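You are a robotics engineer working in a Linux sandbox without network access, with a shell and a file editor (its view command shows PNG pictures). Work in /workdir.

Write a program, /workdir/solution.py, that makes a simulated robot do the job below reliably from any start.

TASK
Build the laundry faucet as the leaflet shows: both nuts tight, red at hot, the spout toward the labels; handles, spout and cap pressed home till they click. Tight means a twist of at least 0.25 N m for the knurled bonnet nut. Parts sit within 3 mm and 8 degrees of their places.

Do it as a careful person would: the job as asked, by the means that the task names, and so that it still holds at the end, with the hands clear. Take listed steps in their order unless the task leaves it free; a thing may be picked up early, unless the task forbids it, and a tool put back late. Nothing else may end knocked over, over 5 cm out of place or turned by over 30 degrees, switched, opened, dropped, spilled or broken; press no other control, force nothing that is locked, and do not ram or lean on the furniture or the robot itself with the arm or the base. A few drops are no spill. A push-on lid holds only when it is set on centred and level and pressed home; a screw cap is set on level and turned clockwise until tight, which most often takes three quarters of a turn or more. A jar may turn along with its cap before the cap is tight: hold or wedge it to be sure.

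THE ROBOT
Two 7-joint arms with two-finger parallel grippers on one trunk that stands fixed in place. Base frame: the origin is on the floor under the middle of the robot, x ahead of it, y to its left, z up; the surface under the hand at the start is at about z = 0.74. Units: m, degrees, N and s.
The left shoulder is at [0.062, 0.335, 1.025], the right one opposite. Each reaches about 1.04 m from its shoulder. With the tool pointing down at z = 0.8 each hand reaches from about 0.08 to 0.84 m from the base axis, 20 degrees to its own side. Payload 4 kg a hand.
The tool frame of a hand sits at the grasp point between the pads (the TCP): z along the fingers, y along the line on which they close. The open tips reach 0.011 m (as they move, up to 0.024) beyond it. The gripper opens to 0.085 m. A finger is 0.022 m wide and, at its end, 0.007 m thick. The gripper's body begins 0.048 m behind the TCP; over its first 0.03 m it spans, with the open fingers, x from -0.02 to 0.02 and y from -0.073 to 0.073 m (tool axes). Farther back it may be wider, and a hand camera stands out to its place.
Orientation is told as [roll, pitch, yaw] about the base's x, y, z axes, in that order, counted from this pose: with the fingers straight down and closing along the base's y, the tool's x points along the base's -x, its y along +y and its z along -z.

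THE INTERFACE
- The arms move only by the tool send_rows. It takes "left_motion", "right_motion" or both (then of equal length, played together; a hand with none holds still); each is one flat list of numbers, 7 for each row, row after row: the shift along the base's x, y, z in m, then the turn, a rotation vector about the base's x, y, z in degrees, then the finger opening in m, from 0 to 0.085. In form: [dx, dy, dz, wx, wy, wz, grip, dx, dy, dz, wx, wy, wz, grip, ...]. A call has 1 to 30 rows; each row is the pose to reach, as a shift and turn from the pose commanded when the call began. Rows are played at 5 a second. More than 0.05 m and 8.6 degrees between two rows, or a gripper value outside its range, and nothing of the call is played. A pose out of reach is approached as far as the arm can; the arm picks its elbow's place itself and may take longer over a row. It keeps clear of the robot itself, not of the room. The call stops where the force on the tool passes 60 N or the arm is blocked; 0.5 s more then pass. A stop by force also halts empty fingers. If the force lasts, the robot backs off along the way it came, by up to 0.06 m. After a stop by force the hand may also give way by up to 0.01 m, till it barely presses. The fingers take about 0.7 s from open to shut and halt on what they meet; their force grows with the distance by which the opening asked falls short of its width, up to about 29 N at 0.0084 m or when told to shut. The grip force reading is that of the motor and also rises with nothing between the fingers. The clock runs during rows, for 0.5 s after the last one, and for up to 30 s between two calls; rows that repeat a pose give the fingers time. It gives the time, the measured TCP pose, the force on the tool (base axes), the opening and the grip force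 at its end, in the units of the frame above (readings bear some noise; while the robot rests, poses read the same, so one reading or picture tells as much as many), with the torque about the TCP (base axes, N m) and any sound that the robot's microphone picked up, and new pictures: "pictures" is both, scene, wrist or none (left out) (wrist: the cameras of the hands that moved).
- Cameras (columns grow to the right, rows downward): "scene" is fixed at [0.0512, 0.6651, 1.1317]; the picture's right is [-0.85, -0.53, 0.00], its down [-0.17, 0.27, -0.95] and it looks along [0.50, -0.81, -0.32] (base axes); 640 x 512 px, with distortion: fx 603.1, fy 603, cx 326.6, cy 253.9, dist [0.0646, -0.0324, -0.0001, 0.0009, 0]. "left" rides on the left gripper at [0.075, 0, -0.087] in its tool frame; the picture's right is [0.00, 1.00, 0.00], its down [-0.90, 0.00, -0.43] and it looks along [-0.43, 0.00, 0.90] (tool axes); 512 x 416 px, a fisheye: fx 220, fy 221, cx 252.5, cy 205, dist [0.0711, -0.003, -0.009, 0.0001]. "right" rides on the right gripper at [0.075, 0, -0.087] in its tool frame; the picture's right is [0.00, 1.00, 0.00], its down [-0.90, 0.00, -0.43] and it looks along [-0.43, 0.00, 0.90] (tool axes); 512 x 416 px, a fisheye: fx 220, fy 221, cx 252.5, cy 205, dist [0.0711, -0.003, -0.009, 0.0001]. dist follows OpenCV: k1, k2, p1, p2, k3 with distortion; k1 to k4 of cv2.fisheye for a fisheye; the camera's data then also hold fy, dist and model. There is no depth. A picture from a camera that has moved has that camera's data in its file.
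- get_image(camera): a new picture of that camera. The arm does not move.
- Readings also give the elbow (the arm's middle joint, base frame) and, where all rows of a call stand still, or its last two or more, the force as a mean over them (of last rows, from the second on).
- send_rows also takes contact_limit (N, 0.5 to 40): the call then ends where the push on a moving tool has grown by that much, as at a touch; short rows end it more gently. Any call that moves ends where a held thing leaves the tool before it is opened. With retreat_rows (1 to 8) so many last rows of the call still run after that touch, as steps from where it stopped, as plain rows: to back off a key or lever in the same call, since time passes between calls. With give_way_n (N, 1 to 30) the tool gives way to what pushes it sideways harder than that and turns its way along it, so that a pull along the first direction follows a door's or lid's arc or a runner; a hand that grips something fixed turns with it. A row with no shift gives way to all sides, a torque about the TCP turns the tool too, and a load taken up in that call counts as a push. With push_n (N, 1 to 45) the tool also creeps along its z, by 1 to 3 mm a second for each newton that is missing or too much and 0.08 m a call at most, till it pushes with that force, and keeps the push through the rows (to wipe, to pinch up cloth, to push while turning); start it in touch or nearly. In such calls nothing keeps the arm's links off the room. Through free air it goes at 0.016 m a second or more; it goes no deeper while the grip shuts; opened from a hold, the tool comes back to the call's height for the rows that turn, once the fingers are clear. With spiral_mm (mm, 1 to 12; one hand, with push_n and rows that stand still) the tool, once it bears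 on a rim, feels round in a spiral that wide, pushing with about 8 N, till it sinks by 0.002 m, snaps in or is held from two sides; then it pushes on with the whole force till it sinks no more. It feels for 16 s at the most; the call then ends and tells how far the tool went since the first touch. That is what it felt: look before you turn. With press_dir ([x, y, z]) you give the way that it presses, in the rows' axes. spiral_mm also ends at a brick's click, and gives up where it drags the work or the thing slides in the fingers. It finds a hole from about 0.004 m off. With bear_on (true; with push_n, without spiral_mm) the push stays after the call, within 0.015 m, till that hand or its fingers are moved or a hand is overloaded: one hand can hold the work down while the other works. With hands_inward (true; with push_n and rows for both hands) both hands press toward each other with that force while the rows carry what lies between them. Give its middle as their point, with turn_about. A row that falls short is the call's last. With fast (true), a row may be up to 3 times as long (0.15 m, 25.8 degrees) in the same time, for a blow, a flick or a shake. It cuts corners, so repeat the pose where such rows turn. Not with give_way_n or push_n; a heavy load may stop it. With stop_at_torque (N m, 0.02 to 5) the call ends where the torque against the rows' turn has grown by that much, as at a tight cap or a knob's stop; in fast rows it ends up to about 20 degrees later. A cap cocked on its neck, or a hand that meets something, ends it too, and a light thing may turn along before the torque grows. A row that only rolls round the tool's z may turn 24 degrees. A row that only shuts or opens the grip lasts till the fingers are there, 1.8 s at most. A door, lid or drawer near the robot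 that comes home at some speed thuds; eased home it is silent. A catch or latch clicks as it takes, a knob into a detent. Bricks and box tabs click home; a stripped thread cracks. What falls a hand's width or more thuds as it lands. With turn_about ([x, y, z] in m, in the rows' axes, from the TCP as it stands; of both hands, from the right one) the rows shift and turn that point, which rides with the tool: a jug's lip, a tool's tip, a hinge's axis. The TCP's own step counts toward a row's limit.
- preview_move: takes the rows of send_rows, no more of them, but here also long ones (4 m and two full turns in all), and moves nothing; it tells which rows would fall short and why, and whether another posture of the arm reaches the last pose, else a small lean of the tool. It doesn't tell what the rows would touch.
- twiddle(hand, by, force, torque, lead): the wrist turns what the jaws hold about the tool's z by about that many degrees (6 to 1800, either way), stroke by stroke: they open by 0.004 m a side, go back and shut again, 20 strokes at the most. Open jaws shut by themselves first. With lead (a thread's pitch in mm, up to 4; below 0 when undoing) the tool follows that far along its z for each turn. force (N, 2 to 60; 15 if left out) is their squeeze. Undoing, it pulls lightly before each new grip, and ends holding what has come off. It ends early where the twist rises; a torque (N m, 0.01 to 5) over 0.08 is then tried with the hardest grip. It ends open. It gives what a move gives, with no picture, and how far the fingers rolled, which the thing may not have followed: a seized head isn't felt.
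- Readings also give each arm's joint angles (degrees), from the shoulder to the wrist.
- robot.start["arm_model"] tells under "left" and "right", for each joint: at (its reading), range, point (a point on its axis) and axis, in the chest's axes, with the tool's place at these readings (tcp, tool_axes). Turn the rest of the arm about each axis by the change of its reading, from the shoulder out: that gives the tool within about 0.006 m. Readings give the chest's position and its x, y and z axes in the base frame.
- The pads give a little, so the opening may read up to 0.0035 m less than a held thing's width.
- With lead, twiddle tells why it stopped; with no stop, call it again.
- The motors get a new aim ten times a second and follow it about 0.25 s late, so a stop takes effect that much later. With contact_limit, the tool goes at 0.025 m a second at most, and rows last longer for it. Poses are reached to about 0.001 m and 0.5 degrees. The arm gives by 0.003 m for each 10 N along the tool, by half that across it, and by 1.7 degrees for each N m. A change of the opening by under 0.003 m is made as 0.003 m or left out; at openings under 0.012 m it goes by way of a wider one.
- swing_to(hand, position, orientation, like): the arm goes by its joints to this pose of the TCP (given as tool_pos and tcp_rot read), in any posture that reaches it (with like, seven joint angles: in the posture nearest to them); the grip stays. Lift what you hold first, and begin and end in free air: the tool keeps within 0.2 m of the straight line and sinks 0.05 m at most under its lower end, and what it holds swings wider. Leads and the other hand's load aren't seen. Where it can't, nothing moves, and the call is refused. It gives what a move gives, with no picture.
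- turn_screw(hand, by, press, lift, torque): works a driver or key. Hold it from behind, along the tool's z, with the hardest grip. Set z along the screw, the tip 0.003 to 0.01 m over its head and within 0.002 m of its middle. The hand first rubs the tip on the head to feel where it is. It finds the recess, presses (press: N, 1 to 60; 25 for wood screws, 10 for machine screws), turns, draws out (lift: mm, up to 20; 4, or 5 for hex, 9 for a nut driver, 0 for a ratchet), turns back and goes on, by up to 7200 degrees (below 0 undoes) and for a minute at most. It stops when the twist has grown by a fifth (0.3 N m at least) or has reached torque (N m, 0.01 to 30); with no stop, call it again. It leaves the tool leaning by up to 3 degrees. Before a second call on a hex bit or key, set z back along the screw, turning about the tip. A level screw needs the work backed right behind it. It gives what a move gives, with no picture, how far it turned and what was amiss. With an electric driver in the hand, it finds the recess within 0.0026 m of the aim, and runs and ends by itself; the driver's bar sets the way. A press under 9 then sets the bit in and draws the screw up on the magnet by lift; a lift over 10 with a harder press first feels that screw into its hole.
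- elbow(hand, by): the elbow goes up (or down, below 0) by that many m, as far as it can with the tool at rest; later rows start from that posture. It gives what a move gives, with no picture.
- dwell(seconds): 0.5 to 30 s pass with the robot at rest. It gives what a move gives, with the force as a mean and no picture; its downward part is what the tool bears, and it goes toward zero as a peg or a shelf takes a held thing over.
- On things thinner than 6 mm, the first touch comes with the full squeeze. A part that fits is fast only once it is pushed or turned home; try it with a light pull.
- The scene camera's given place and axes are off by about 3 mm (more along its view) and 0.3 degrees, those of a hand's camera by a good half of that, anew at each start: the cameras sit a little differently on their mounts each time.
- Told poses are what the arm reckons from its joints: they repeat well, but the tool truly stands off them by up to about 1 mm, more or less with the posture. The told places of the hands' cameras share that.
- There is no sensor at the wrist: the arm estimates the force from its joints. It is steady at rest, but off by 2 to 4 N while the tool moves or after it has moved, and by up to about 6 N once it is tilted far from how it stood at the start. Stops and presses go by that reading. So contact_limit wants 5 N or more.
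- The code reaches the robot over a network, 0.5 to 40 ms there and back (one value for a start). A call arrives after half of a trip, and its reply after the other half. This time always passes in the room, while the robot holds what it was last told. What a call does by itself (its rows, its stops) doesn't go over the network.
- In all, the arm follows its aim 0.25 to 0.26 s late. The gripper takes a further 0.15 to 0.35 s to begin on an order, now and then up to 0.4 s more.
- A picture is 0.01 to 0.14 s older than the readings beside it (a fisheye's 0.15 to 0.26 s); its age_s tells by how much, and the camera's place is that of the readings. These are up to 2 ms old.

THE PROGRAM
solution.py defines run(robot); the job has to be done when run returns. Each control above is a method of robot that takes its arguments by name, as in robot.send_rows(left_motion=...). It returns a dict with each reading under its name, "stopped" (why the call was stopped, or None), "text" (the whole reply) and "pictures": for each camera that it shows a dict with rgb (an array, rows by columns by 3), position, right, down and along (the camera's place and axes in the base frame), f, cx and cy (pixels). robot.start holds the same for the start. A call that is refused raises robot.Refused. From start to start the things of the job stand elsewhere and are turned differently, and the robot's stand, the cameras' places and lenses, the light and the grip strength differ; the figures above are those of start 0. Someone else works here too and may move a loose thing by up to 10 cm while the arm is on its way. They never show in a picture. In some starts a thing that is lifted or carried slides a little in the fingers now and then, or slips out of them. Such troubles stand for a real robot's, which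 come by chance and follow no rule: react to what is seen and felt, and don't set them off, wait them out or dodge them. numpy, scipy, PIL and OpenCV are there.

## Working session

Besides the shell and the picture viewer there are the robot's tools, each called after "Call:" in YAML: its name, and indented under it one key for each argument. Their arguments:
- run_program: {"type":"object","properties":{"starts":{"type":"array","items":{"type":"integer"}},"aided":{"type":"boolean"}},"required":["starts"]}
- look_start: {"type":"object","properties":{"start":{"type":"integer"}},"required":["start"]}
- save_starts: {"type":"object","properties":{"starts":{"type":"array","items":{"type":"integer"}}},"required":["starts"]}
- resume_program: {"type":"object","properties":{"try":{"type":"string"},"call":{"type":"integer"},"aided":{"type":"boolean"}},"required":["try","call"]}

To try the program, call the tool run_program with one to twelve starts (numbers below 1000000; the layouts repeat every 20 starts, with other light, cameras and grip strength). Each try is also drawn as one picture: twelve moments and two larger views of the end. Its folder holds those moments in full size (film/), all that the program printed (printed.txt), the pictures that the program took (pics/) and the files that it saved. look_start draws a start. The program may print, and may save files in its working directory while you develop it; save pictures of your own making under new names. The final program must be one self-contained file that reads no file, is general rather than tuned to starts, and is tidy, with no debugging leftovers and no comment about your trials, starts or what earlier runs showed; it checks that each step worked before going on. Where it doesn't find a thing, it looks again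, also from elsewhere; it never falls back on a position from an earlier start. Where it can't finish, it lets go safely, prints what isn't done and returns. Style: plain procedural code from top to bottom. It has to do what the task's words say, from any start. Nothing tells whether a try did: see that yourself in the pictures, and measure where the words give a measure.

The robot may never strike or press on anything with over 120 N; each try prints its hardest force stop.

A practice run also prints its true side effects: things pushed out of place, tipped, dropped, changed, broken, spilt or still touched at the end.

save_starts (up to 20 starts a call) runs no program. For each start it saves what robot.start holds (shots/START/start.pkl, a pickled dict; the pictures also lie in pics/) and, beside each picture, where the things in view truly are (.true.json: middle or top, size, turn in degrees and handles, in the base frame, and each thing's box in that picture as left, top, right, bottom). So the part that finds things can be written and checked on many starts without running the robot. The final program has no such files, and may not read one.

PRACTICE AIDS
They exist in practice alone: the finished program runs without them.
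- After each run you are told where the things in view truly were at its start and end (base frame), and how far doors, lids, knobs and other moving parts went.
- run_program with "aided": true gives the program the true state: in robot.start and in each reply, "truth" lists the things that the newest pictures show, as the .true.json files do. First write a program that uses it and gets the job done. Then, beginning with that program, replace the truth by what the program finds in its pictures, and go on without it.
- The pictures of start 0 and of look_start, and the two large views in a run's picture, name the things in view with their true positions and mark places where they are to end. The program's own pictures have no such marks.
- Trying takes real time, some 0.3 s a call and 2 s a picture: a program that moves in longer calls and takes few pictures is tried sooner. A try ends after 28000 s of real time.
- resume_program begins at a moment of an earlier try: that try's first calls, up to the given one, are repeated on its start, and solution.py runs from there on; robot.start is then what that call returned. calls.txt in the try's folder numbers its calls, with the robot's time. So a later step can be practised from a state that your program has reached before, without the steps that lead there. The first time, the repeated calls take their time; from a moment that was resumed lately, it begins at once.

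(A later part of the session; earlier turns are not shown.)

Call:
run_program:
  starts: [200,221,242,263,284,305,326,347,368,389,410,431]

```text
start 200: the program ran to its end; ended at 796 s after 413 calls; force stops 0; side effects: none; picture: runs/018_start200/film.png
truly, at the start (base frame, m): faucet body middle [0.465, -0.07, 0.776], turned 20.0 degrees; rubber valve seat middle [0.351, 0.24, 0.748], turned -93.0 degrees; valve cartridge middle [0.416, 0.236, 0.764], turned -93.0 degrees; red index plug middle [0.351, -0.34, 0.752], turned -83.0 degrees; rubber valve seat middle [0.346, 0.155, 0.748], turned -93.0 degrees; valve cartridge middle [0.411, 0.151, 0.764], turned -93.0 degrees; blue index plug middle [0.358, -0.4, 0.752], turned -83.0 degrees; spout collar middle [0.556, -0.326, 0.753], turned -83.0 degrees; breaker float middle [0.486, -0.334, 0.755], turned -83.0 degrees; knurled bonnet nut middle [0.484, 0.232, 0.752], turned -93.0 degrees; faucet handle middle [0.559, 0.227, 0.758], turned -93.0 degrees; knurled bonnet nut middle [0.479, 0.147, 0.752], turned -93.0 degrees; faucet handle middle [0.554, 0.142, 0.758], turned -93.0 degrees; swing spout middle [0.499, -0.464, 0.786], turned -83.0 degrees; breaker cap middle [0.419, -0.357, 0.76], turned -83.0 degrees; teal spout tray middle [0.464, -0.397, 0.757], turned -83.0 degrees
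truly, at the end (base frame, m): faucet body middle [0.465, -0.07, 0.776], turned 20.0 degrees; red index plug middle [0.417, -0.087, 0.857], turned -153.0 degrees; blue index plug middle [0.513, -0.052, 0.857], turned -153.0 degrees; spout collar middle [0.465, -0.07, 0.801], turned -153.0 degrees; breaker float middle [0.465, -0.07, 0.874], turned -152.0 degrees; knurled bonnet nut middle [0.512, -0.052, 0.812], turned -1.0 degrees; faucet handle middle [0.417, -0.087, 0.842], turned 17.0 degrees; knurled bonnet nut middle [0.417, -0.088, 0.812], turned -8.0 degrees; faucet handle middle [0.513, -0.053, 0.842], turned 17.0 degrees; swing spout middle [0.486, -0.128, 0.834], turned 20.0 degrees; breaker cap middle [0.465, -0.07, 0.878], turned -152.0 degrees; teal spout tray middle [0.464, -0.397, 0.757], turned -83.0 degrees; teal valve tray middle [0.454, 0.198, 0.746], turned -93.0 degrees
The faucet is built.

start 221: the program ran to its end; ended at 808 s after 416 calls; force stops 0; side effects: none; picture: runs/018_start221/film.png
truly, at the start (base frame, m): faucet body middle [0.424, -0.089, 0.776], turned 1.0 degrees; rubber valve seat middle [0.357, 0.219, 0.748], turned -91.0 degrees; valve cartridge middle [0.422, 0.218, 0.764], turned -91.0 degrees; red index plug middle [0.358, -0.311, 0.752], turned -101.0 degrees; rubber valve seat middle [0.355, 0.134, 0.748], turned -91.0 degrees; valve cartridge middle [0.42, 0.133, 0.764], turned -91.0 degrees; blue index plug middle [0.347, -0.37, 0.752], turned -101.0 degrees; spout collar middle [0.558, -0.359, 0.753], turned -101.0 degrees; breaker float middle [0.489, -0.346, 0.755], turned -101.0 degrees; knurled bonnet nut middle [0.49, 0.216, 0.752], turned -91.0 degrees; faucet handle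 middle [0.565, 0.215, 0.758], turned -91.0 degrees; knurled bonnet nut middle [0.488, 0.131, 0.752], turned -91.0 degrees; faucet handle middle [0.563, 0.13, 0.758], turned -91.0 degrees; swing spout middle [0.463, -0.473, 0.786], turned -101.0 degrees; breaker cap middle [0.417, -0.347, 0.76], turned -101.0 degrees; teal spout tray middle [0.448, -0.399, 0.757], turned -101.0 degrees
truly, at the end (base frame, m): faucet body middle [0.424, -0.089, 0.776], turned 1.0 degrees; red index plug middle [0.373, -0.09, 0.857], turned 170.0 degrees; blue index plug middle [0.475, -0.089, 0.857], turned 171.0 degrees; spout collar middle [0.424, -0.089, 0.801], turned 168.0 degrees; breaker float middle [0.424, -0.088, 0.874], turned 170.0 degrees; knurled bonnet nut middle [0.373, -0.089, 0.812], turned -23.0 degrees; faucet handle middle [0.475, -0.089, 0.842], turned -1.0 degrees; knurled bonnet nut middle [0.475, -0.088, 0.812], turned -36.0 degrees; faucet handle middle [0.373, -0.089, 0.842], turned -1.0 degrees; swing spout middle [0.425, -0.151, 0.834], turned 1.0 degrees; breaker cap middle [0.424, -0.089, 0.878], turned 169.0 degrees; teal spout tray middle [0.448, -0.399, 0.757], turned -101.0 degrees; teal valve tray middle [0.461, 0.182, 0.746], turned -91.0 degrees; faucet leaflet middle [0.766, -0.189, 0.873], turned -90.0 degrees
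The faucet is built.

start 242: the program ran to its end; ended at 809 s after 419 calls; force stops 0; side effects: none; picture: runs/018_start242/film.png
truly, at the start (base frame, m): faucet body middle [0.593, 0.004, 0.776], turned 88.0 degrees; rubber valve seat middle [0.44, 0.35, 0.748], turned -94.0 degrees; valve cartridge middle [0.504, 0.345, 0.764], turned -94.0 degrees; red index plug middle [0.462, -0.179, 0.752], turned -95.0 degrees; rubber valve seat middle [0.434, 0.265, 0.748], turned -94.0 degrees; valve cartridge middle [0.499, 0.261, 0.764], turned -94.0 degrees; blue index plug middle [0.457, -0.239, 0.752], turned -95.0 degrees; spout collar middle [0.665, -0.206, 0.753], turned -95.0 degrees; breaker float middle [0.595, -0.2, 0.755], turned -95.0 degrees; knurled bonnet nut middle [0.572, 0.341, 0.752], turned -94.0 degrees; faucet handle middle [0.647, 0.336, 0.758], turned -94.0 degrees; knurled bonnet nut middle [0.567, 0.256, 0.752], turned -94.0 degrees; faucet handle middle [0.642, 0.251, 0.758], turned -94.0 degrees; swing spout middle [0.583, -0.33, 0.786], turned -95.0 degrees; breaker cap middle [0.524, -0.21, 0.76], turned -95.0 degrees; teal spout tray middle [0.56, -0.258, 0.757], turned -95.0 degrees
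truly, at the end (base frame, m): faucet body middle [0.593, 0.004, 0.776], turned 89.0 degrees; red index plug middle [0.593, -0.047, 0.857], turned -126.0 degrees; blue index plug middle [0.595, 0.055, 0.857], turned 9.0 degrees; spout collar middle [0.594, 0.004, 0.801], turned -97.0 degrees; breaker float middle [0.595, -0.201, 0.755], turned -95.0 degrees; knurled bonnet nut middle [0.592, -0.047, 0.812], turned -123.0 degrees; faucet handle middle [0.595, 0.055, 0.842], turned -96.0 degrees; knurled bonnet nut middle [0.595, 0.055, 0.812], turned -125.0 degrees; faucet handle middle [0.593, -0.047, 0.842], turned -101.0 degrees; swing spout middle [0.574, -0.346, 0.777], turned -81.0 degrees; breaker cap middle [0.524, -0.21, 0.76], turned -95.0 degrees; teal valve tray middle [0.542, 0.308, 0.746], turned -94.0 degrees; teal spout tray middle [0.559, -0.258, 0.757], turned -95.0 degrees; hand towel middle [0.127, -0.632, 0.996], its own corners [[0.308, -0.622, 0.824], [-0.042, -0.627, 0.824], [-0.05, -0.653, 0.852], [0.293, -0.647, 0.852]], 7% lying open
Not done: spout (middle), float (middle), cap (middle)

start 263: the program ran to its end; ended at 904 s after 426 calls; force stops 0; side effects: none; picture: runs/018_start263/film.png
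truly, at the start (base frame, m): faucet body middle [0.554, -0.082, 0.776], turned 82.0 degrees; rubber valve seat middle [0.461, 0.32, 0.748], turned -93.0 degrees; valve cartridge middle [0.526, 0.317, 0.764], turned -93.0 degrees; red index plug middle [0.433, -0.326, 0.752], turned -83.0 degrees; rubber valve seat middle [0.457, 0.236, 0.748], turned -93.0 degrees; valve cartridge middle [0.522, 0.232, 0.764], turned -93.0 degrees; blue index plug middle [0.44, -0.386, 0.752], turned -83.0 degrees; spout collar middle [0.638, -0.312, 0.753], turned -83.0 degrees; breaker float middle [0.568, -0.32, 0.755], turned -83.0 degrees; knurled bonnet nut middle [0.594, 0.313, 0.752], turned -93.0 degrees; faucet handle middle [0.669, 0.309, 0.758], turned -93.0 degrees; knurled bonnet nut middle [0.59, 0.228, 0.752], turned -93.0 degrees; faucet handle middle [0.664, 0.224, 0.758], turned -93.0 degrees; swing spout middle [0.582, -0.449, 0.786], turned -83.0 degrees; breaker cap middle [0.501, -0.343, 0.76], turned -83.0 degrees; teal valve tray middle [0.564, 0.28, 0.746], turned -93.0 degrees
truly, at the end (base frame, m): faucet body middle [0.554, -0.083, 0.776], turned 82.0 degrees; red index plug middle [0.548, -0.133, 0.857], turned -91.0 degrees; blue index plug middle [0.562, -0.032, 0.857], turned -91.0 degrees; spout collar middle [0.555, -0.083, 0.801], turned -91.0 degrees; knurled bonnet nut middle [0.547, -0.133, 0.812], turned -137.0 degrees; faucet handle middle [0.562, -0.032, 0.842], turned -102.0 degrees; knurled bonnet nut middle [0.562, -0.032, 0.812], turned -146.0 degrees; faucet handle middle [0.548, -0.133, 0.842], turned -102.0 degrees; swing spout middle [0.616, -0.091, 0.834], turned 82.0 degrees; breaker cap middle [0.554, -0.083, 0.878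], turned -90.0 degrees; teal spout tray middle [0.546, -0.383, 0.757], turned -83.0 degrees; teal valve tray middle [0.564, 0.28, 0.746], turned -93.0 degrees
The faucet is built.

start 284: the program ran to its end; ended at 800 s after 417 calls; force stops 0; side effects: none; picture: runs/018_start284/film.png
truly, at the start (base frame, m): faucet body middle [0.387, 0.077, 0.776], turned -41.0 degrees; rubber valve seat middle [0.297, 0.406, 0.748], turned -89.0 degrees; valve cartridge middle [0.362, 0.407, 0.764], turned -89.0 degrees; red index plug middle [0.274, -0.156, 0.752], turned -87.0 degrees; rubber valve seat middle [0.298, 0.321, 0.748], turned -89.0 degrees; valve cartridge middle [0.363, 0.322, 0.764], turned -89.0 degrees; blue index plug middle [0.277, -0.216, 0.752], turned -87.0 degrees; spout collar middle [0.479, -0.155, 0.753], turned -87.0 degrees; breaker float middle [0.409, -0.159, 0.755], turned -87.0 degrees; knurled bonnet nut middle [0.43, 0.409, 0.752], turned -89.0 degrees; faucet handle middle [0.505, 0.41, 0.758], turned -89.0 degrees; knurled bonnet nut middle [0.431, 0.324, 0.752], turned -89.0 degrees; faucet handle middle [0.506, 0.325, 0.758], turned -89.0 degrees; swing spout middle [0.414, -0.289, 0.786], turned -87.0 degrees; breaker cap middle [0.34, -0.178, 0.76], turned -87.0 degrees; teal spout tray middle [0.382, -0.22, 0.757], turned -87.0 degrees
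truly, at the end (base frame, m): faucet body middle [0.388, 0.077, 0.776], turned -41.0 degrees; red index plug middle [0.35, 0.111, 0.857], turned 142.0 degrees; blue index plug middle [0.427, 0.044, 0.857], turned 142.0 degrees; spout collar middle [0.388, 0.078, 0.801], turned 142.0 degrees; breaker float middle [0.388, 0.077, 0.874], turned 142.0 degrees; knurled bonnet nut middle [0.426, 0.044, 0.812], turned -58.0 degrees; faucet handle middle [0.35, 0.111, 0.842], turned -40.0 degrees; knurled bonnet nut middle [0.35, 0.111, 0.812], turned -57.0 degrees; faucet handle middle [0.426, 0.044, 0.842], turned -41.0 degrees; swing spout middle [0.347, 0.031, 0.834], turned -41.0 degrees; breaker cap middle [0.388, 0.077, 0.878], turned 142.0 degrees; teal valve tray middle [0.402, 0.373, 0.746], turned -89.0 degrees; teal spout tray middle [0.382, -0.22, 0.757], turned -87.0 degrees
The faucet is built.

start 305: the program ran to its end; ended at 777 s after 419 calls; force stops 0; side effects: none; picture: runs/018_start305/film.png
truly, at the start (base frame, m): faucet body middle [0.479, 0.052, 0.776], turned 63.0 degrees; rubber valve seat middle [0.338, 0.397, 0.748], turned -99.0 degrees; valve cartridge middle [0.402, 0.387, 0.764], turned -99.0 degrees; red index plug middle [0.326, -0.201, 0.752], turned -80.0 degrees; rubber valve seat middle [0.325, 0.313, 0.748], turned -99.0 degrees; valve cartridge middle [0.389, 0.303, 0.764], turned -99.0 degrees; blue index plug middle [0.337, -0.26, 0.752], turned -80.0 degrees; spout collar middle [0.53, -0.175, 0.753], turned -80.0 degrees; breaker float middle [0.461, -0.187, 0.755], turned -80.0 degrees; knurled bonnet nut middle [0.47, 0.377, 0.752], turned -99.0 degrees; faucet handle middle [0.544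, 0.366, 0.758], turned -99.0 degrees; knurled bonnet nut middle [0.457, 0.293, 0.752], turned -99.0 degrees; faucet handle middle [0.531, 0.282, 0.758], turned -99.0 degrees; swing spout middle [0.482, -0.315, 0.786], turned -80.0 degrees; breaker cap middle [0.395, -0.214, 0.76], turned -80.0 degrees; teal spout tray middle [0.442, -0.251, 0.757], turned -80.0 degrees
truly, at the end (base frame, m): faucet body middle [0.478, 0.053, 0.776], turned 63.0 degrees; red index plug middle [0.454, 0.008, 0.857], turned -107.0 degrees; blue index plug middle [0.501, 0.098, 0.857], turned -107.0 degrees; spout collar middle [0.478, 0.053, 0.801], turned -106.0 degrees; knurled bonnet nut middle [0.455, 0.008, 0.812], turned -159.0 degrees; faucet handle middle [0.454, 0.008, 0.842], turned -128.0 degrees; knurled bonnet nut middle [0.501, 0.098, 0.812], turned -151.0 degrees; faucet handle middle [0.501, 0.098, 0.842], turned -133.0 degrees; swing spout middle [0.533, 0.024, 0.834], turned 62.0 degrees; breaker cap middle [0.478, 0.053, 0.878], turned -107.0 degrees; teal valve tray middle [0.437, 0.347, 0.746], turned -99.0 degrees; teal spout tray middle [0.442, -0.251, 0.757], turned -80.0 degrees
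The faucet is built.

start 326: the program ran to its end; ended at 799 s after 413 calls; force stops 0; side effects: none; picture: runs/018_start326/film.png
truly, at the start (base frame, m): faucet body middle [0.448, -0.01, 0.776], turned 128.0 degrees; rubber valve seat middle [0.406, 0.347, 0.748], turned -98.0 degrees; valve cartridge middle [0.471, 0.338, 0.764], turned -98.0 degrees; red index plug middle [0.387, -0.265, 0.752], turned -89.0 degrees; rubber valve seat middle [0.394, 0.263, 0.748], turned -98.0 degrees; valve cartridge middle [0.458, 0.254, 0.764], turned -98.0 degrees; blue index plug middle [0.387, -0.325, 0.752], turned -89.0 degrees; spout collar middle [0.592, -0.272, 0.753], turned -89.0 degrees; breaker float middle [0.522, -0.273, 0.755], turned -89.0 degrees; knurled bonnet nut middle [0.538, 0.328, 0.752], turned -98.0 degrees; faucet handle middle [0.612, 0.317, 0.758], turned -98.0 degrees; knurled bonnet nut middle [0.525, 0.244, 0.752], turned -98.0 degrees; faucet handle middle [0.6, 0.233, 0.758], turned -98.0 degrees; swing spout middle [0.521, -0.403, 0.786], turned -89.0 degrees; breaker cap middle [0.452, -0.289, 0.76], turned -89.0 degrees; teal spout tray middle [0.492, -0.333, 0.757], turned -89.0 degrees
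truly, at the end (base frame, m): faucet body middle [0.448, -0.01, 0.776], turned 128.0 degrees; red index plug middle [0.48, -0.05, 0.857], turned 128.0 degrees; blue index plug middle [0.418, 0.03, 0.857], turned 129.0 degrees; spout collar middle [0.449, -0.009, 0.801], turned 129.0 degrees; knurled bonnet nut middle [0.417, 0.03, 0.812], turned -89.0 degrees; faucet handle middle [0.48, -0.05, 0.842], turned -62.0 degrees; knurled bonnet nut middle [0.479, -0.05, 0.812], turned -87.0 degrees; faucet handle middle [0.418, 0.03, 0.842], turned -61.0 degrees; swing spout middle [0.499, 0.026, 0.834], turned 125.0 degrees; breaker cap middle [0.448, -0.01, 0.878], turned 128.0 degrees; teal spout tray middle [0.492, -0.333, 0.757], turned -89.0 degrees; teal valve tray middle [0.505, 0.297, 0.746], turned -98.0 degrees
The faucet is built.

start 347: the program ran to its end; ended at 779 s after 416 calls; force stops 0; side effects: none; picture: runs/018_start347/film.png
truly, at the start (base frame, m): faucet body middle [0.566, -0.029, 0.776], turned -154.0 degrees; rubber valve seat middle [0.434, 0.294, 0.748], turned -89.0 degrees; valve cartridge middle [0.499, 0.294, 0.764], turned -89.0 degrees; red index plug middle [0.453, -0.246, 0.752], turned -93.0 degrees; rubber valve seat middle [0.435, 0.209, 0.748], turned -89.0 degrees; valve cartridge middle [0.5, 0.209, 0.764], turned -89.0 degrees; blue index plug middle [0.449, -0.306, 0.752], turned -93.0 degrees; spout collar middle [0.657, -0.268, 0.753], turned -93.0 degrees; breaker float middle [0.587, -0.264, 0.755], turned -93.0 degrees; knurled bonnet nut middle [0.567, 0.295, 0.752], turned -89.0 degrees; faucet handle middle [0.642, 0.296, 0.758], turned -89.0 degrees; knurled bonnet nut middle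 [0.568, 0.21, 0.752], turned -89.0 degrees; faucet handle middle [0.643, 0.211, 0.758], turned -89.0 degrees; swing spout middle [0.578, -0.394, 0.786], turned -93.0 degrees; breaker cap middle [0.516, -0.275, 0.76], turned -93.0 degrees; teal valve tray middle [0.54, 0.26, 0.746], turned -89.0 degrees
truly, at the end (base frame, m): faucet body middle [0.566, -0.029, 0.776], turned -154.0 degrees; red index plug middle [0.612, -0.008, 0.857], turned -159.0 degrees; blue index plug middle [0.521, -0.052, 0.857], turned -158.0 degrees; spout collar middle [0.566, -0.029, 0.801], turned -158.0 degrees; breaker float middle [0.566, -0.03, 0.874], turned -158.0 degrees; knurled bonnet nut middle [0.52, -0.052, 0.812], turned -4.0 degrees; faucet handle middle [0.52, -0.052, 0.842], turned 27.0 degrees; knurled bonnet nut middle [0.612, -0.007, 0.812], turned -4.0 degrees; faucet handle middle [0.612, -0.008, 0.842], turned 26.0 degrees; swing spout middle [0.538, 0.026, 0.834], turned -153.0 degrees; breaker cap middle [0.566, -0.029, 0.878], turned -158.0 degrees; teal spout tray middle [0.552, -0.322, 0.757], turned -94.0 degrees; teal valve tray middle [0.54, 0.26, 0.746], turned -89.0 degrees; hand towel middle [0.127, -0.682, 0.996], its own corners [[0.308, -0.672, 0.824], [-0.042, -0.677, 0.824], [-0.05, -0.703, 0.852], [0.293, -0.697, 0.852]], 7% lying open
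The faucet is built.

start 368: the program ran to its end; ended at 858 s after 444 calls; force stops 0; side effects: none; picture: runs/018_start368/film.png
truly, at the start (base frame, m): faucet body middle [0.615, 0.089, 0.776], turned -158.0 degrees; rubber valve seat middle [0.498, 0.446, 0.748], turned -93.0 degrees; valve cartridge middle [0.563, 0.443, 0.764], turned -93.0 degrees; red index plug middle [0.474, -0.181, 0.752], turned -87.0 degrees; rubber valve seat middle [0.494, 0.361, 0.748], turned -93.0 degrees; valve cartridge middle [0.558, 0.358, 0.764], turned -93.0 degrees; blue index plug middle [0.477, -0.241, 0.752], turned -87.0 degrees; spout collar middle [0.68, -0.182, 0.753], turned -87.0 degrees; breaker float middle [0.61, -0.185, 0.755], turned -87.0 degrees; knurled bonnet nut middle [0.631, 0.439, 0.752], turned -93.0 degrees; faucet handle middle [0.706, 0.435, 0.758], turned -93.0 degrees; knurled bonnet nut middle [0.626, 0.354, 0.752], turned -93.0 degrees; faucet handle middle [0.701, 0.35, 0.758], turned -93.0 degrees; swing spout middle [0.613, -0.315, 0.786], turned -87.0 degrees; breaker cap middle [0.54, -0.203, 0.76], turned -87.0 degrees; teal valve tray middle [0.601, 0.405, 0.746], turned -93.0 degrees
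truly, at the end (base frame, m): faucet body middle [0.585, 0.064, 0.776], turned -158.0 degrees; red index plug middle [0.632, 0.083, 0.857], turned -154.0 degrees; blue index plug middle [0.537, 0.045, 0.857], turned -155.0 degrees; spout collar middle [0.585, 0.064, 0.801], turned -155.0 degrees; breaker float middle [0.585, 0.064, 0.874], turned -156.0 degrees; knurled bonnet nut middle [0.538, 0.045, 0.812], turned -33.0 degrees; faucet handle middle [0.632, 0.083, 0.842], turned 18.0 degrees; knurled bonnet nut middle [0.632, 0.083, 0.812], turned -7.0 degrees; faucet handle middle [0.538, 0.045, 0.842], turned 18.0 degrees; swing spout middle [0.562, 0.122, 0.834], turned -158.0 degrees; breaker cap middle [0.585, 0.064, 0.878], turned -156.0 degrees; hand towel middle [0.177, -0.582, 0.996], its own corners [[0.358, -0.572, 0.824], [0.008, -0.577, 0.824], [0.0, -0.603, 0.852], [0.343, -0.596, 0.852]], 7% lying open; teal spout tray middle [0.582, -0.247, 0.757], turned -88.0 degrees; teal valve tray middle [0.601, 0.405, 0.746], turned -93.0 degrees
The faucet is built.

start 389: the program ran to its end; ended at 834 s after 464 calls; force stops 0; side effects: none; picture: runs/018_start389/film.png
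truly, at the start (base frame, m): faucet body middle [0.461, 0.01, 0.776], turned -9.0 degrees; rubber valve seat middle [0.388, 0.316, 0.748], turned -87.0 degrees; valve cartridge middle [0.453, 0.319, 0.764], turned -87.0 degrees; red index plug middle [0.386, -0.224, 0.752], turned -86.0 degrees; rubber valve seat middle [0.393, 0.231, 0.748], turned -87.0 degrees; valve cartridge middle [0.458, 0.235, 0.764], turned -87.0 degrees; blue index plug middle [0.389, -0.284, 0.752], turned -86.0 degrees; spout collar middle [0.591, -0.221, 0.753], turned -86.0 degrees; breaker float middle [0.521, -0.225, 0.755], turned -86.0 degrees; knurled bonnet nut middle [0.521, 0.323, 0.752], turned -87.0 degrees; faucet handle middle [0.596, 0.327, 0.758], turned -87.0 degrees; knurled bonnet nut middle [0.526, 0.238, 0.752], turned -87.0 degrees; faucet handle middle [0.6, 0.242, 0.758], turned -87.0 degrees; swing spout middle [0.527, -0.355, 0.786], turned -86.0 degrees; breaker cap middle [0.452, -0.244, 0.76], turned -86.0 degrees; teal valve tray middle [0.495, 0.287, 0.746], turned -87.0 degrees
truly, at the end (base frame, m): faucet body middle [0.462, 0.01, 0.776], turned -9.0 degrees; red index plug middle [0.412, 0.018, 0.857], turned 175.0 degrees; blue index plug middle [0.513, 0.003, 0.857], turned 176.0 degrees; spout collar middle [0.462, 0.01, 0.801], turned 175.0 degrees; breaker float middle [0.462, 0.01, 0.874], turned 175.0 degrees; knurled bonnet nut middle [0.411, 0.018, 0.812], turned -26.0 degrees; faucet handle middle [0.512, 0.003, 0.842], turned -4.0 degrees; knurled bonnet nut middle [0.512, 0.003, 0.812], turned -27.0 degrees; faucet handle middle [0.412, 0.018, 0.842], turned -5.0 degrees; swing spout middle [0.451, -0.051, 0.834], turned -9.0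 degrees; breaker cap middle [0.462, 0.01, 0.878], turned 175.0 degrees; teal spout tray middle [0.495, -0.287, 0.757], turned -86.0 degrees; teal valve tray middle [0.495, 0.287, 0.746], turned -87.0 degrees; hand towel middle [0.077, -0.632, 0.996], its own corners [[0.258, -0.622, 0.824], [-0.092, -0.627, 0.824], [-0.1, -0.653, 0.852], [0.243, -0.647, 0.852]], 7% lying open
The faucet is built.

start 410: the program ran to its end; ended at 792 s after 413 calls; force stops 0; side effects: none; picture: runs/018_start410/film.png
truly, at the start (base frame, m): faucet body middle [0.403, -0.063, 0.776], turned 16.0 degrees; rubber valve seat middle [0.326, 0.246, 0.748], turned -87.0 degrees; valve cartridge middle [0.391, 0.25, 0.764], turned -87.0 degrees; red index plug middle [0.354, -0.372, 0.752], turned -88.0 degrees; rubber valve seat middle [0.331, 0.161, 0.748], turned -87.0 degrees; valve cartridge middle [0.396, 0.165, 0.764], turned -87.0 degrees; blue index plug middle [0.357, -0.432, 0.752], turned -88.0 degrees; spout collar middle [0.56, -0.373, 0.753], turned -88.0 degrees; breaker float middle [0.49, -0.376, 0.755], turned -88.0 degrees; knurled bonnet nut middle [0.459, 0.253, 0.752], turned -87.0 degrees; faucet handle middle [0.534, 0.257, 0.758], turned -87.0 degrees; knurled bonnet nut middle [0.463, 0.168, 0.752], turned -87.0 degrees; faucet handle middle [0.538, 0.172, 0.758], turned -87.0 degrees; swing spout middle [0.493, -0.506, 0.786], turned -88.0 degrees; breaker cap middle [0.42, -0.394, 0.76], turned -88.0 degrees; teal valve tray middle [0.433, 0.217, 0.746], turned -87.0 degrees
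truly, at the end (base frame, m): faucet body middle [0.403, -0.063, 0.776], turned 15.0 degrees; red index plug middle [0.355, -0.077, 0.857], turned -162.0 degrees; blue index plug middle [0.453, -0.05, 0.857], turned -162.0 degrees; spout collar middle [0.404, -0.063, 0.801], turned -162.0 degrees; breaker float middle [0.404, -0.063, 0.874], turned -163.0 degrees; knurled bonnet nut middle [0.354, -0.076, 0.812], turned -8.0 degrees; faucet handle middle [0.453, -0.05, 0.842], turned 18.0 degrees; knurled bonnet nut middle [0.452, -0.049, 0.812], turned -52.0 degrees; faucet handle middle [0.355, -0.077, 0.842], turned 19.0 degrees; swing spout middle [0.419, -0.123, 0.834], turned 14.0 degrees; breaker cap middle [0.403, -0.063, 0.878], turned -162.0 degrees; teal spout tray middle [0.462, -0.437, 0.757], turned -88.0 degrees; teal valve tray middle [0.433, 0.217, 0.746], turned -87.0 degrees
The faucet is built.

start 431: the program ran to its end; ended at 792 s after 412 calls; force stops 0; side effects: none; picture: runs/018_start431/film.png
truly, at the start (base frame, m): faucet body middle [0.561, -0.035, 0.776], turned -17.0 degrees; rubber valve seat middle [0.507, 0.313, 0.748], turned -92.0 degrees; valve cartridge middle [0.572, 0.311, 0.764], turned -92.0 degrees; red index plug middle [0.496, -0.254, 0.752], turned -82.0 degrees; rubber valve seat middle [0.504, 0.228, 0.748], turned -92.0 degrees; valve cartridge middle [0.569, 0.226, 0.764], turned -92.0 degrees; blue index plug middle [0.504, -0.313, 0.752], turned -82.0 degrees; spout collar middle [0.7, -0.236, 0.753], turned -82.0 degrees; breaker float middle [0.631, -0.246, 0.755], turned -82.0 degrees; knurled bonnet nut middle [0.64, 0.309, 0.752], turned -92.0 degrees; faucet handle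 middle [0.715, 0.307, 0.758], turned -92.0 degrees; knurled bonnet nut middle [0.637, 0.224, 0.752], turned -92.0 degrees; faucet handle middle [0.712, 0.222, 0.758], turned -92.0 degrees; swing spout middle [0.646, -0.375, 0.786], turned -82.0 degrees; breaker cap middle [0.563, -0.27, 0.76], turned -82.0 degrees; teal spout tray middle [0.609, -0.309, 0.757], turned -82.0 degrees
truly, at the end (base frame, m): faucet body middle [0.56, -0.035, 0.776], turned -17.0 degrees; red index plug middle [0.511, -0.02, 0.857], turned 170.0 degrees; blue index plug middle [0.609, -0.049, 0.857], turned 171.0 degrees; spout collar middle [0.56, -0.034, 0.801], turned 170.0 degrees; breaker float middle [0.56, -0.034, 0.874], turned 171.0 degrees; knurled bonnet nut middle [0.512, -0.02, 0.812], turned -37.0 degrees; faucet handle middle [0.609, -0.05, 0.842], turned -19.0 degrees; knurled bonnet nut middle [0.609, -0.05, 0.812], turned -45.0 degrees; faucet handle middle [0.511, -0.02, 0.842], turned -18.0 degrees; swing spout middle [0.542, -0.094, 0.834], turned -17.0 degrees; breaker cap middle [0.56, -0.035, 0.878], turned 170.0 degrees; teal spout tray middle [0.609, -0.309, 0.757], turned -82.0 degrees; teal valve tray middle [0.611, 0.275, 0.746], turned -92.0 degrees
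The faucet is built.
```

```bash
cd /workdir; grep -n -i "left the tool\|thud" runs/018_start*/calls.txt | cut -c1-260; head -3 runs/018_start242/calls.txt | cut -c1-300; ls runs/018_start242/pics | tail -60 | grep png | tr '\n' ' '
```

```text
1 3.8 s swing_to
2 7.2 s swing_to
3 9.7 s send_rows
360_right.png 363_right.png 371_right.png 373_right.png 381_right.png 385_right.png 392_right.png 396_right.png 408_right.png 412_right.png 415_right.png 418_right.png 421_right.png 423_right.png 425_right.png 427_right.png 429_right.png 431_right.png 433_right.png 435_right.png 437_right.png 440_right.png 444_right.png 446_right.png 449_right.png 452_right.png 454_right.png 456_right.png 458_right.png 460_right.png 
```

View /workdir/runs/018_start242/film.png

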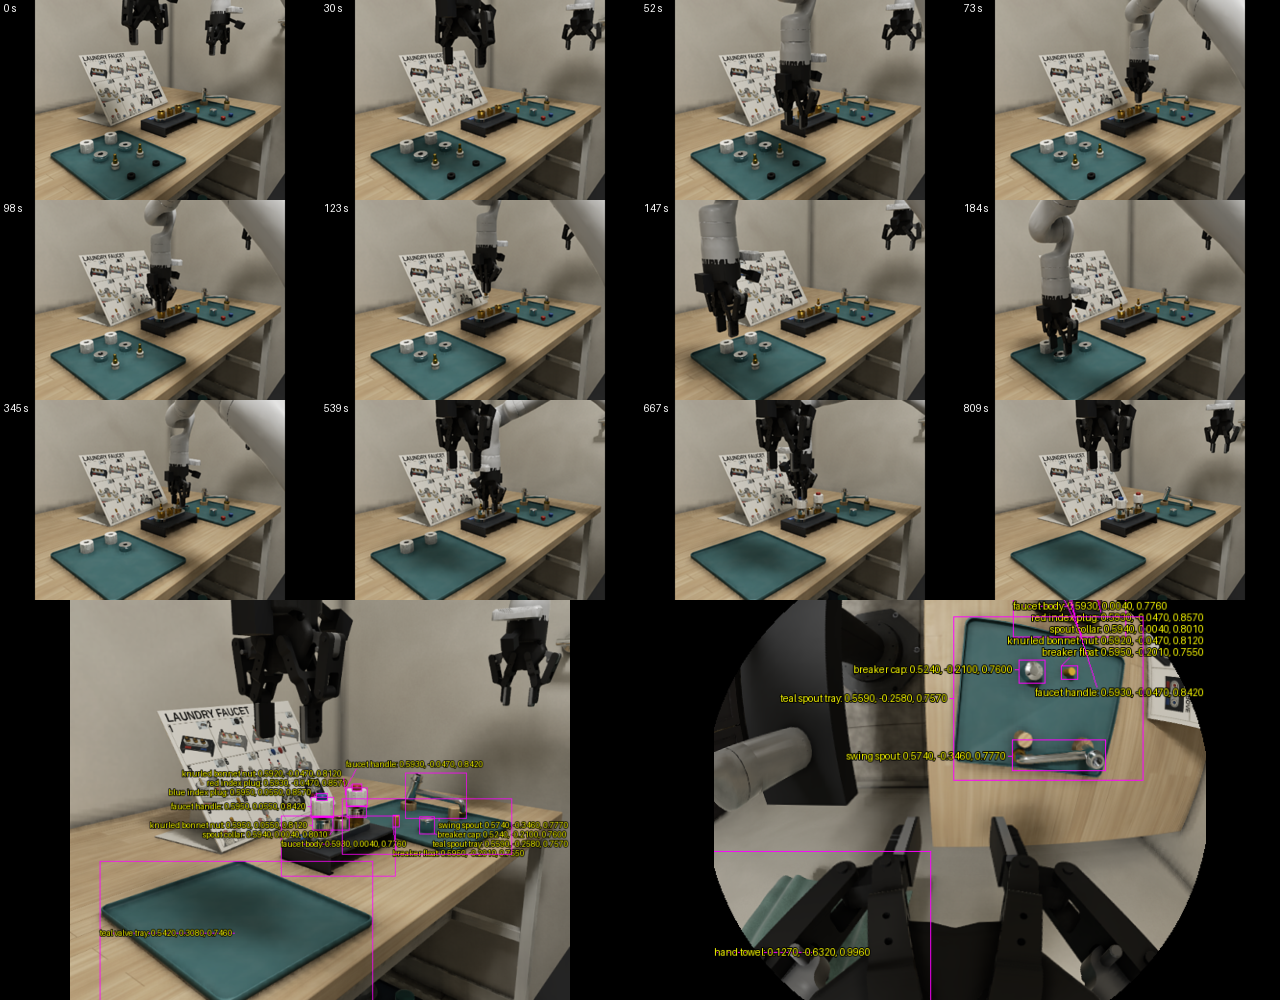

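```bash
cd /workdir && ls && cmp solution.py dev/final_v1.py && echo same && wc -l solution.py && ls runs/018_start242 && cat runs/018_start242/printed.txt && ls runs/018_start242/pics | tail -60 && tail -60 runs/018_start242/calls.txt
```

```text
dev
dev_bak1
dev_bak2
pics
runs
shots
solution.py
start0
tab.py
tab.txt
same
1031 solution.py
calls.txt
film
film.png
pics
printed.txt
solution.py
Not done: spout (middle), float (middle), cap (middle)
360_right.json
360_right.png
363_right.json
363_right.png
371_right.json
371_right.png
373_right.json
373_right.png
381_right.json
381_right.png
385_right.json
385_right.png
392_right.json
392_right.png
396_right.json
396_right.png
408_right.json
408_right.png
412_right.json
412_right.png
415_right.json
415_right.png
418_right.json
418_right.png
421_right.json
421_right.png
423_right.json
423_right.png
425_right.json
425_right.png
427_right.json
427_right.png
429_right.json
429_right.png
431_right.json
431_right.png
433_right.json
433_right.png
435_right.json
435_right.png
437_right.json
437_right.png
440_right.json
440_right.png
444_right.json
444_right.png
446_right.json
446_right.png
449_right.json
449_right.png
452_right.json
452_right.png
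454_right.json
454_right.png
456_right.json
456_right.png
458_right.json
458_right.png
460_right.json
460_right.png
360 725.9 s send_rows
361 728.9 s send_rows
362 731.6 s send_rows
363 733.5 s send_rows
364 736.4 s send_rows
365 737.5 s send_rows
366 738.5 s send_rows
367 740.0 s send_rows
368 740.0 s get_image
369 742.0 s send_rows
370 743.5 s send_rows
371 743.5 s get_image
372 744.8 s send_rows
373 746.5 s send_rows
374 746.5 s get_image
375 748.1 s send_rows
376 749.6 s send_rows
377 749.7 s get_image
378 750.9 s send_rows
379 753.2 s send_rows
380 753.2 s get_image
381 756.3 s send_rows
382 756.3 s get_image
383 759.0 s send_rows
384 759.0 s get_image
385 761.4 s send_rows
386 761.4 s get_image
387 764.2 s send_rows
388 764.3 s get_image
389 767.2 s send_rows
390 767.2 s get_image
391 769.4 s send_rows
392 769.4 s get_image
393 773.1 s send_rows
394 773.1 s get_image
395 775.0 s send_rows
396 775.1 s get_image
397 776.9 s send_rows
398 778.4 s send_rows
399 778.4 s get_image
400 779.6 s send_rows
401 781.9 s send_rows
402 781.9 s get_image
403 785.0 s send_rows
404 785.0 s get_image
405 786.9 s send_rows
406 788.4 s send_rows
407 788.4 s get_image
408 789.6 s send_rows
409 791.1 s send_rows
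410 791.1 s get_image
411 793.7 s send_rows
412 793.7 s get_image
413 796.3 s send_rows
414 796.3 s get_image
415 799.4 s send_rows
416 799.4 s get_image
417 801.6 s send_rows
418 801.6 s get_image
419 809.2 s swing_to
```

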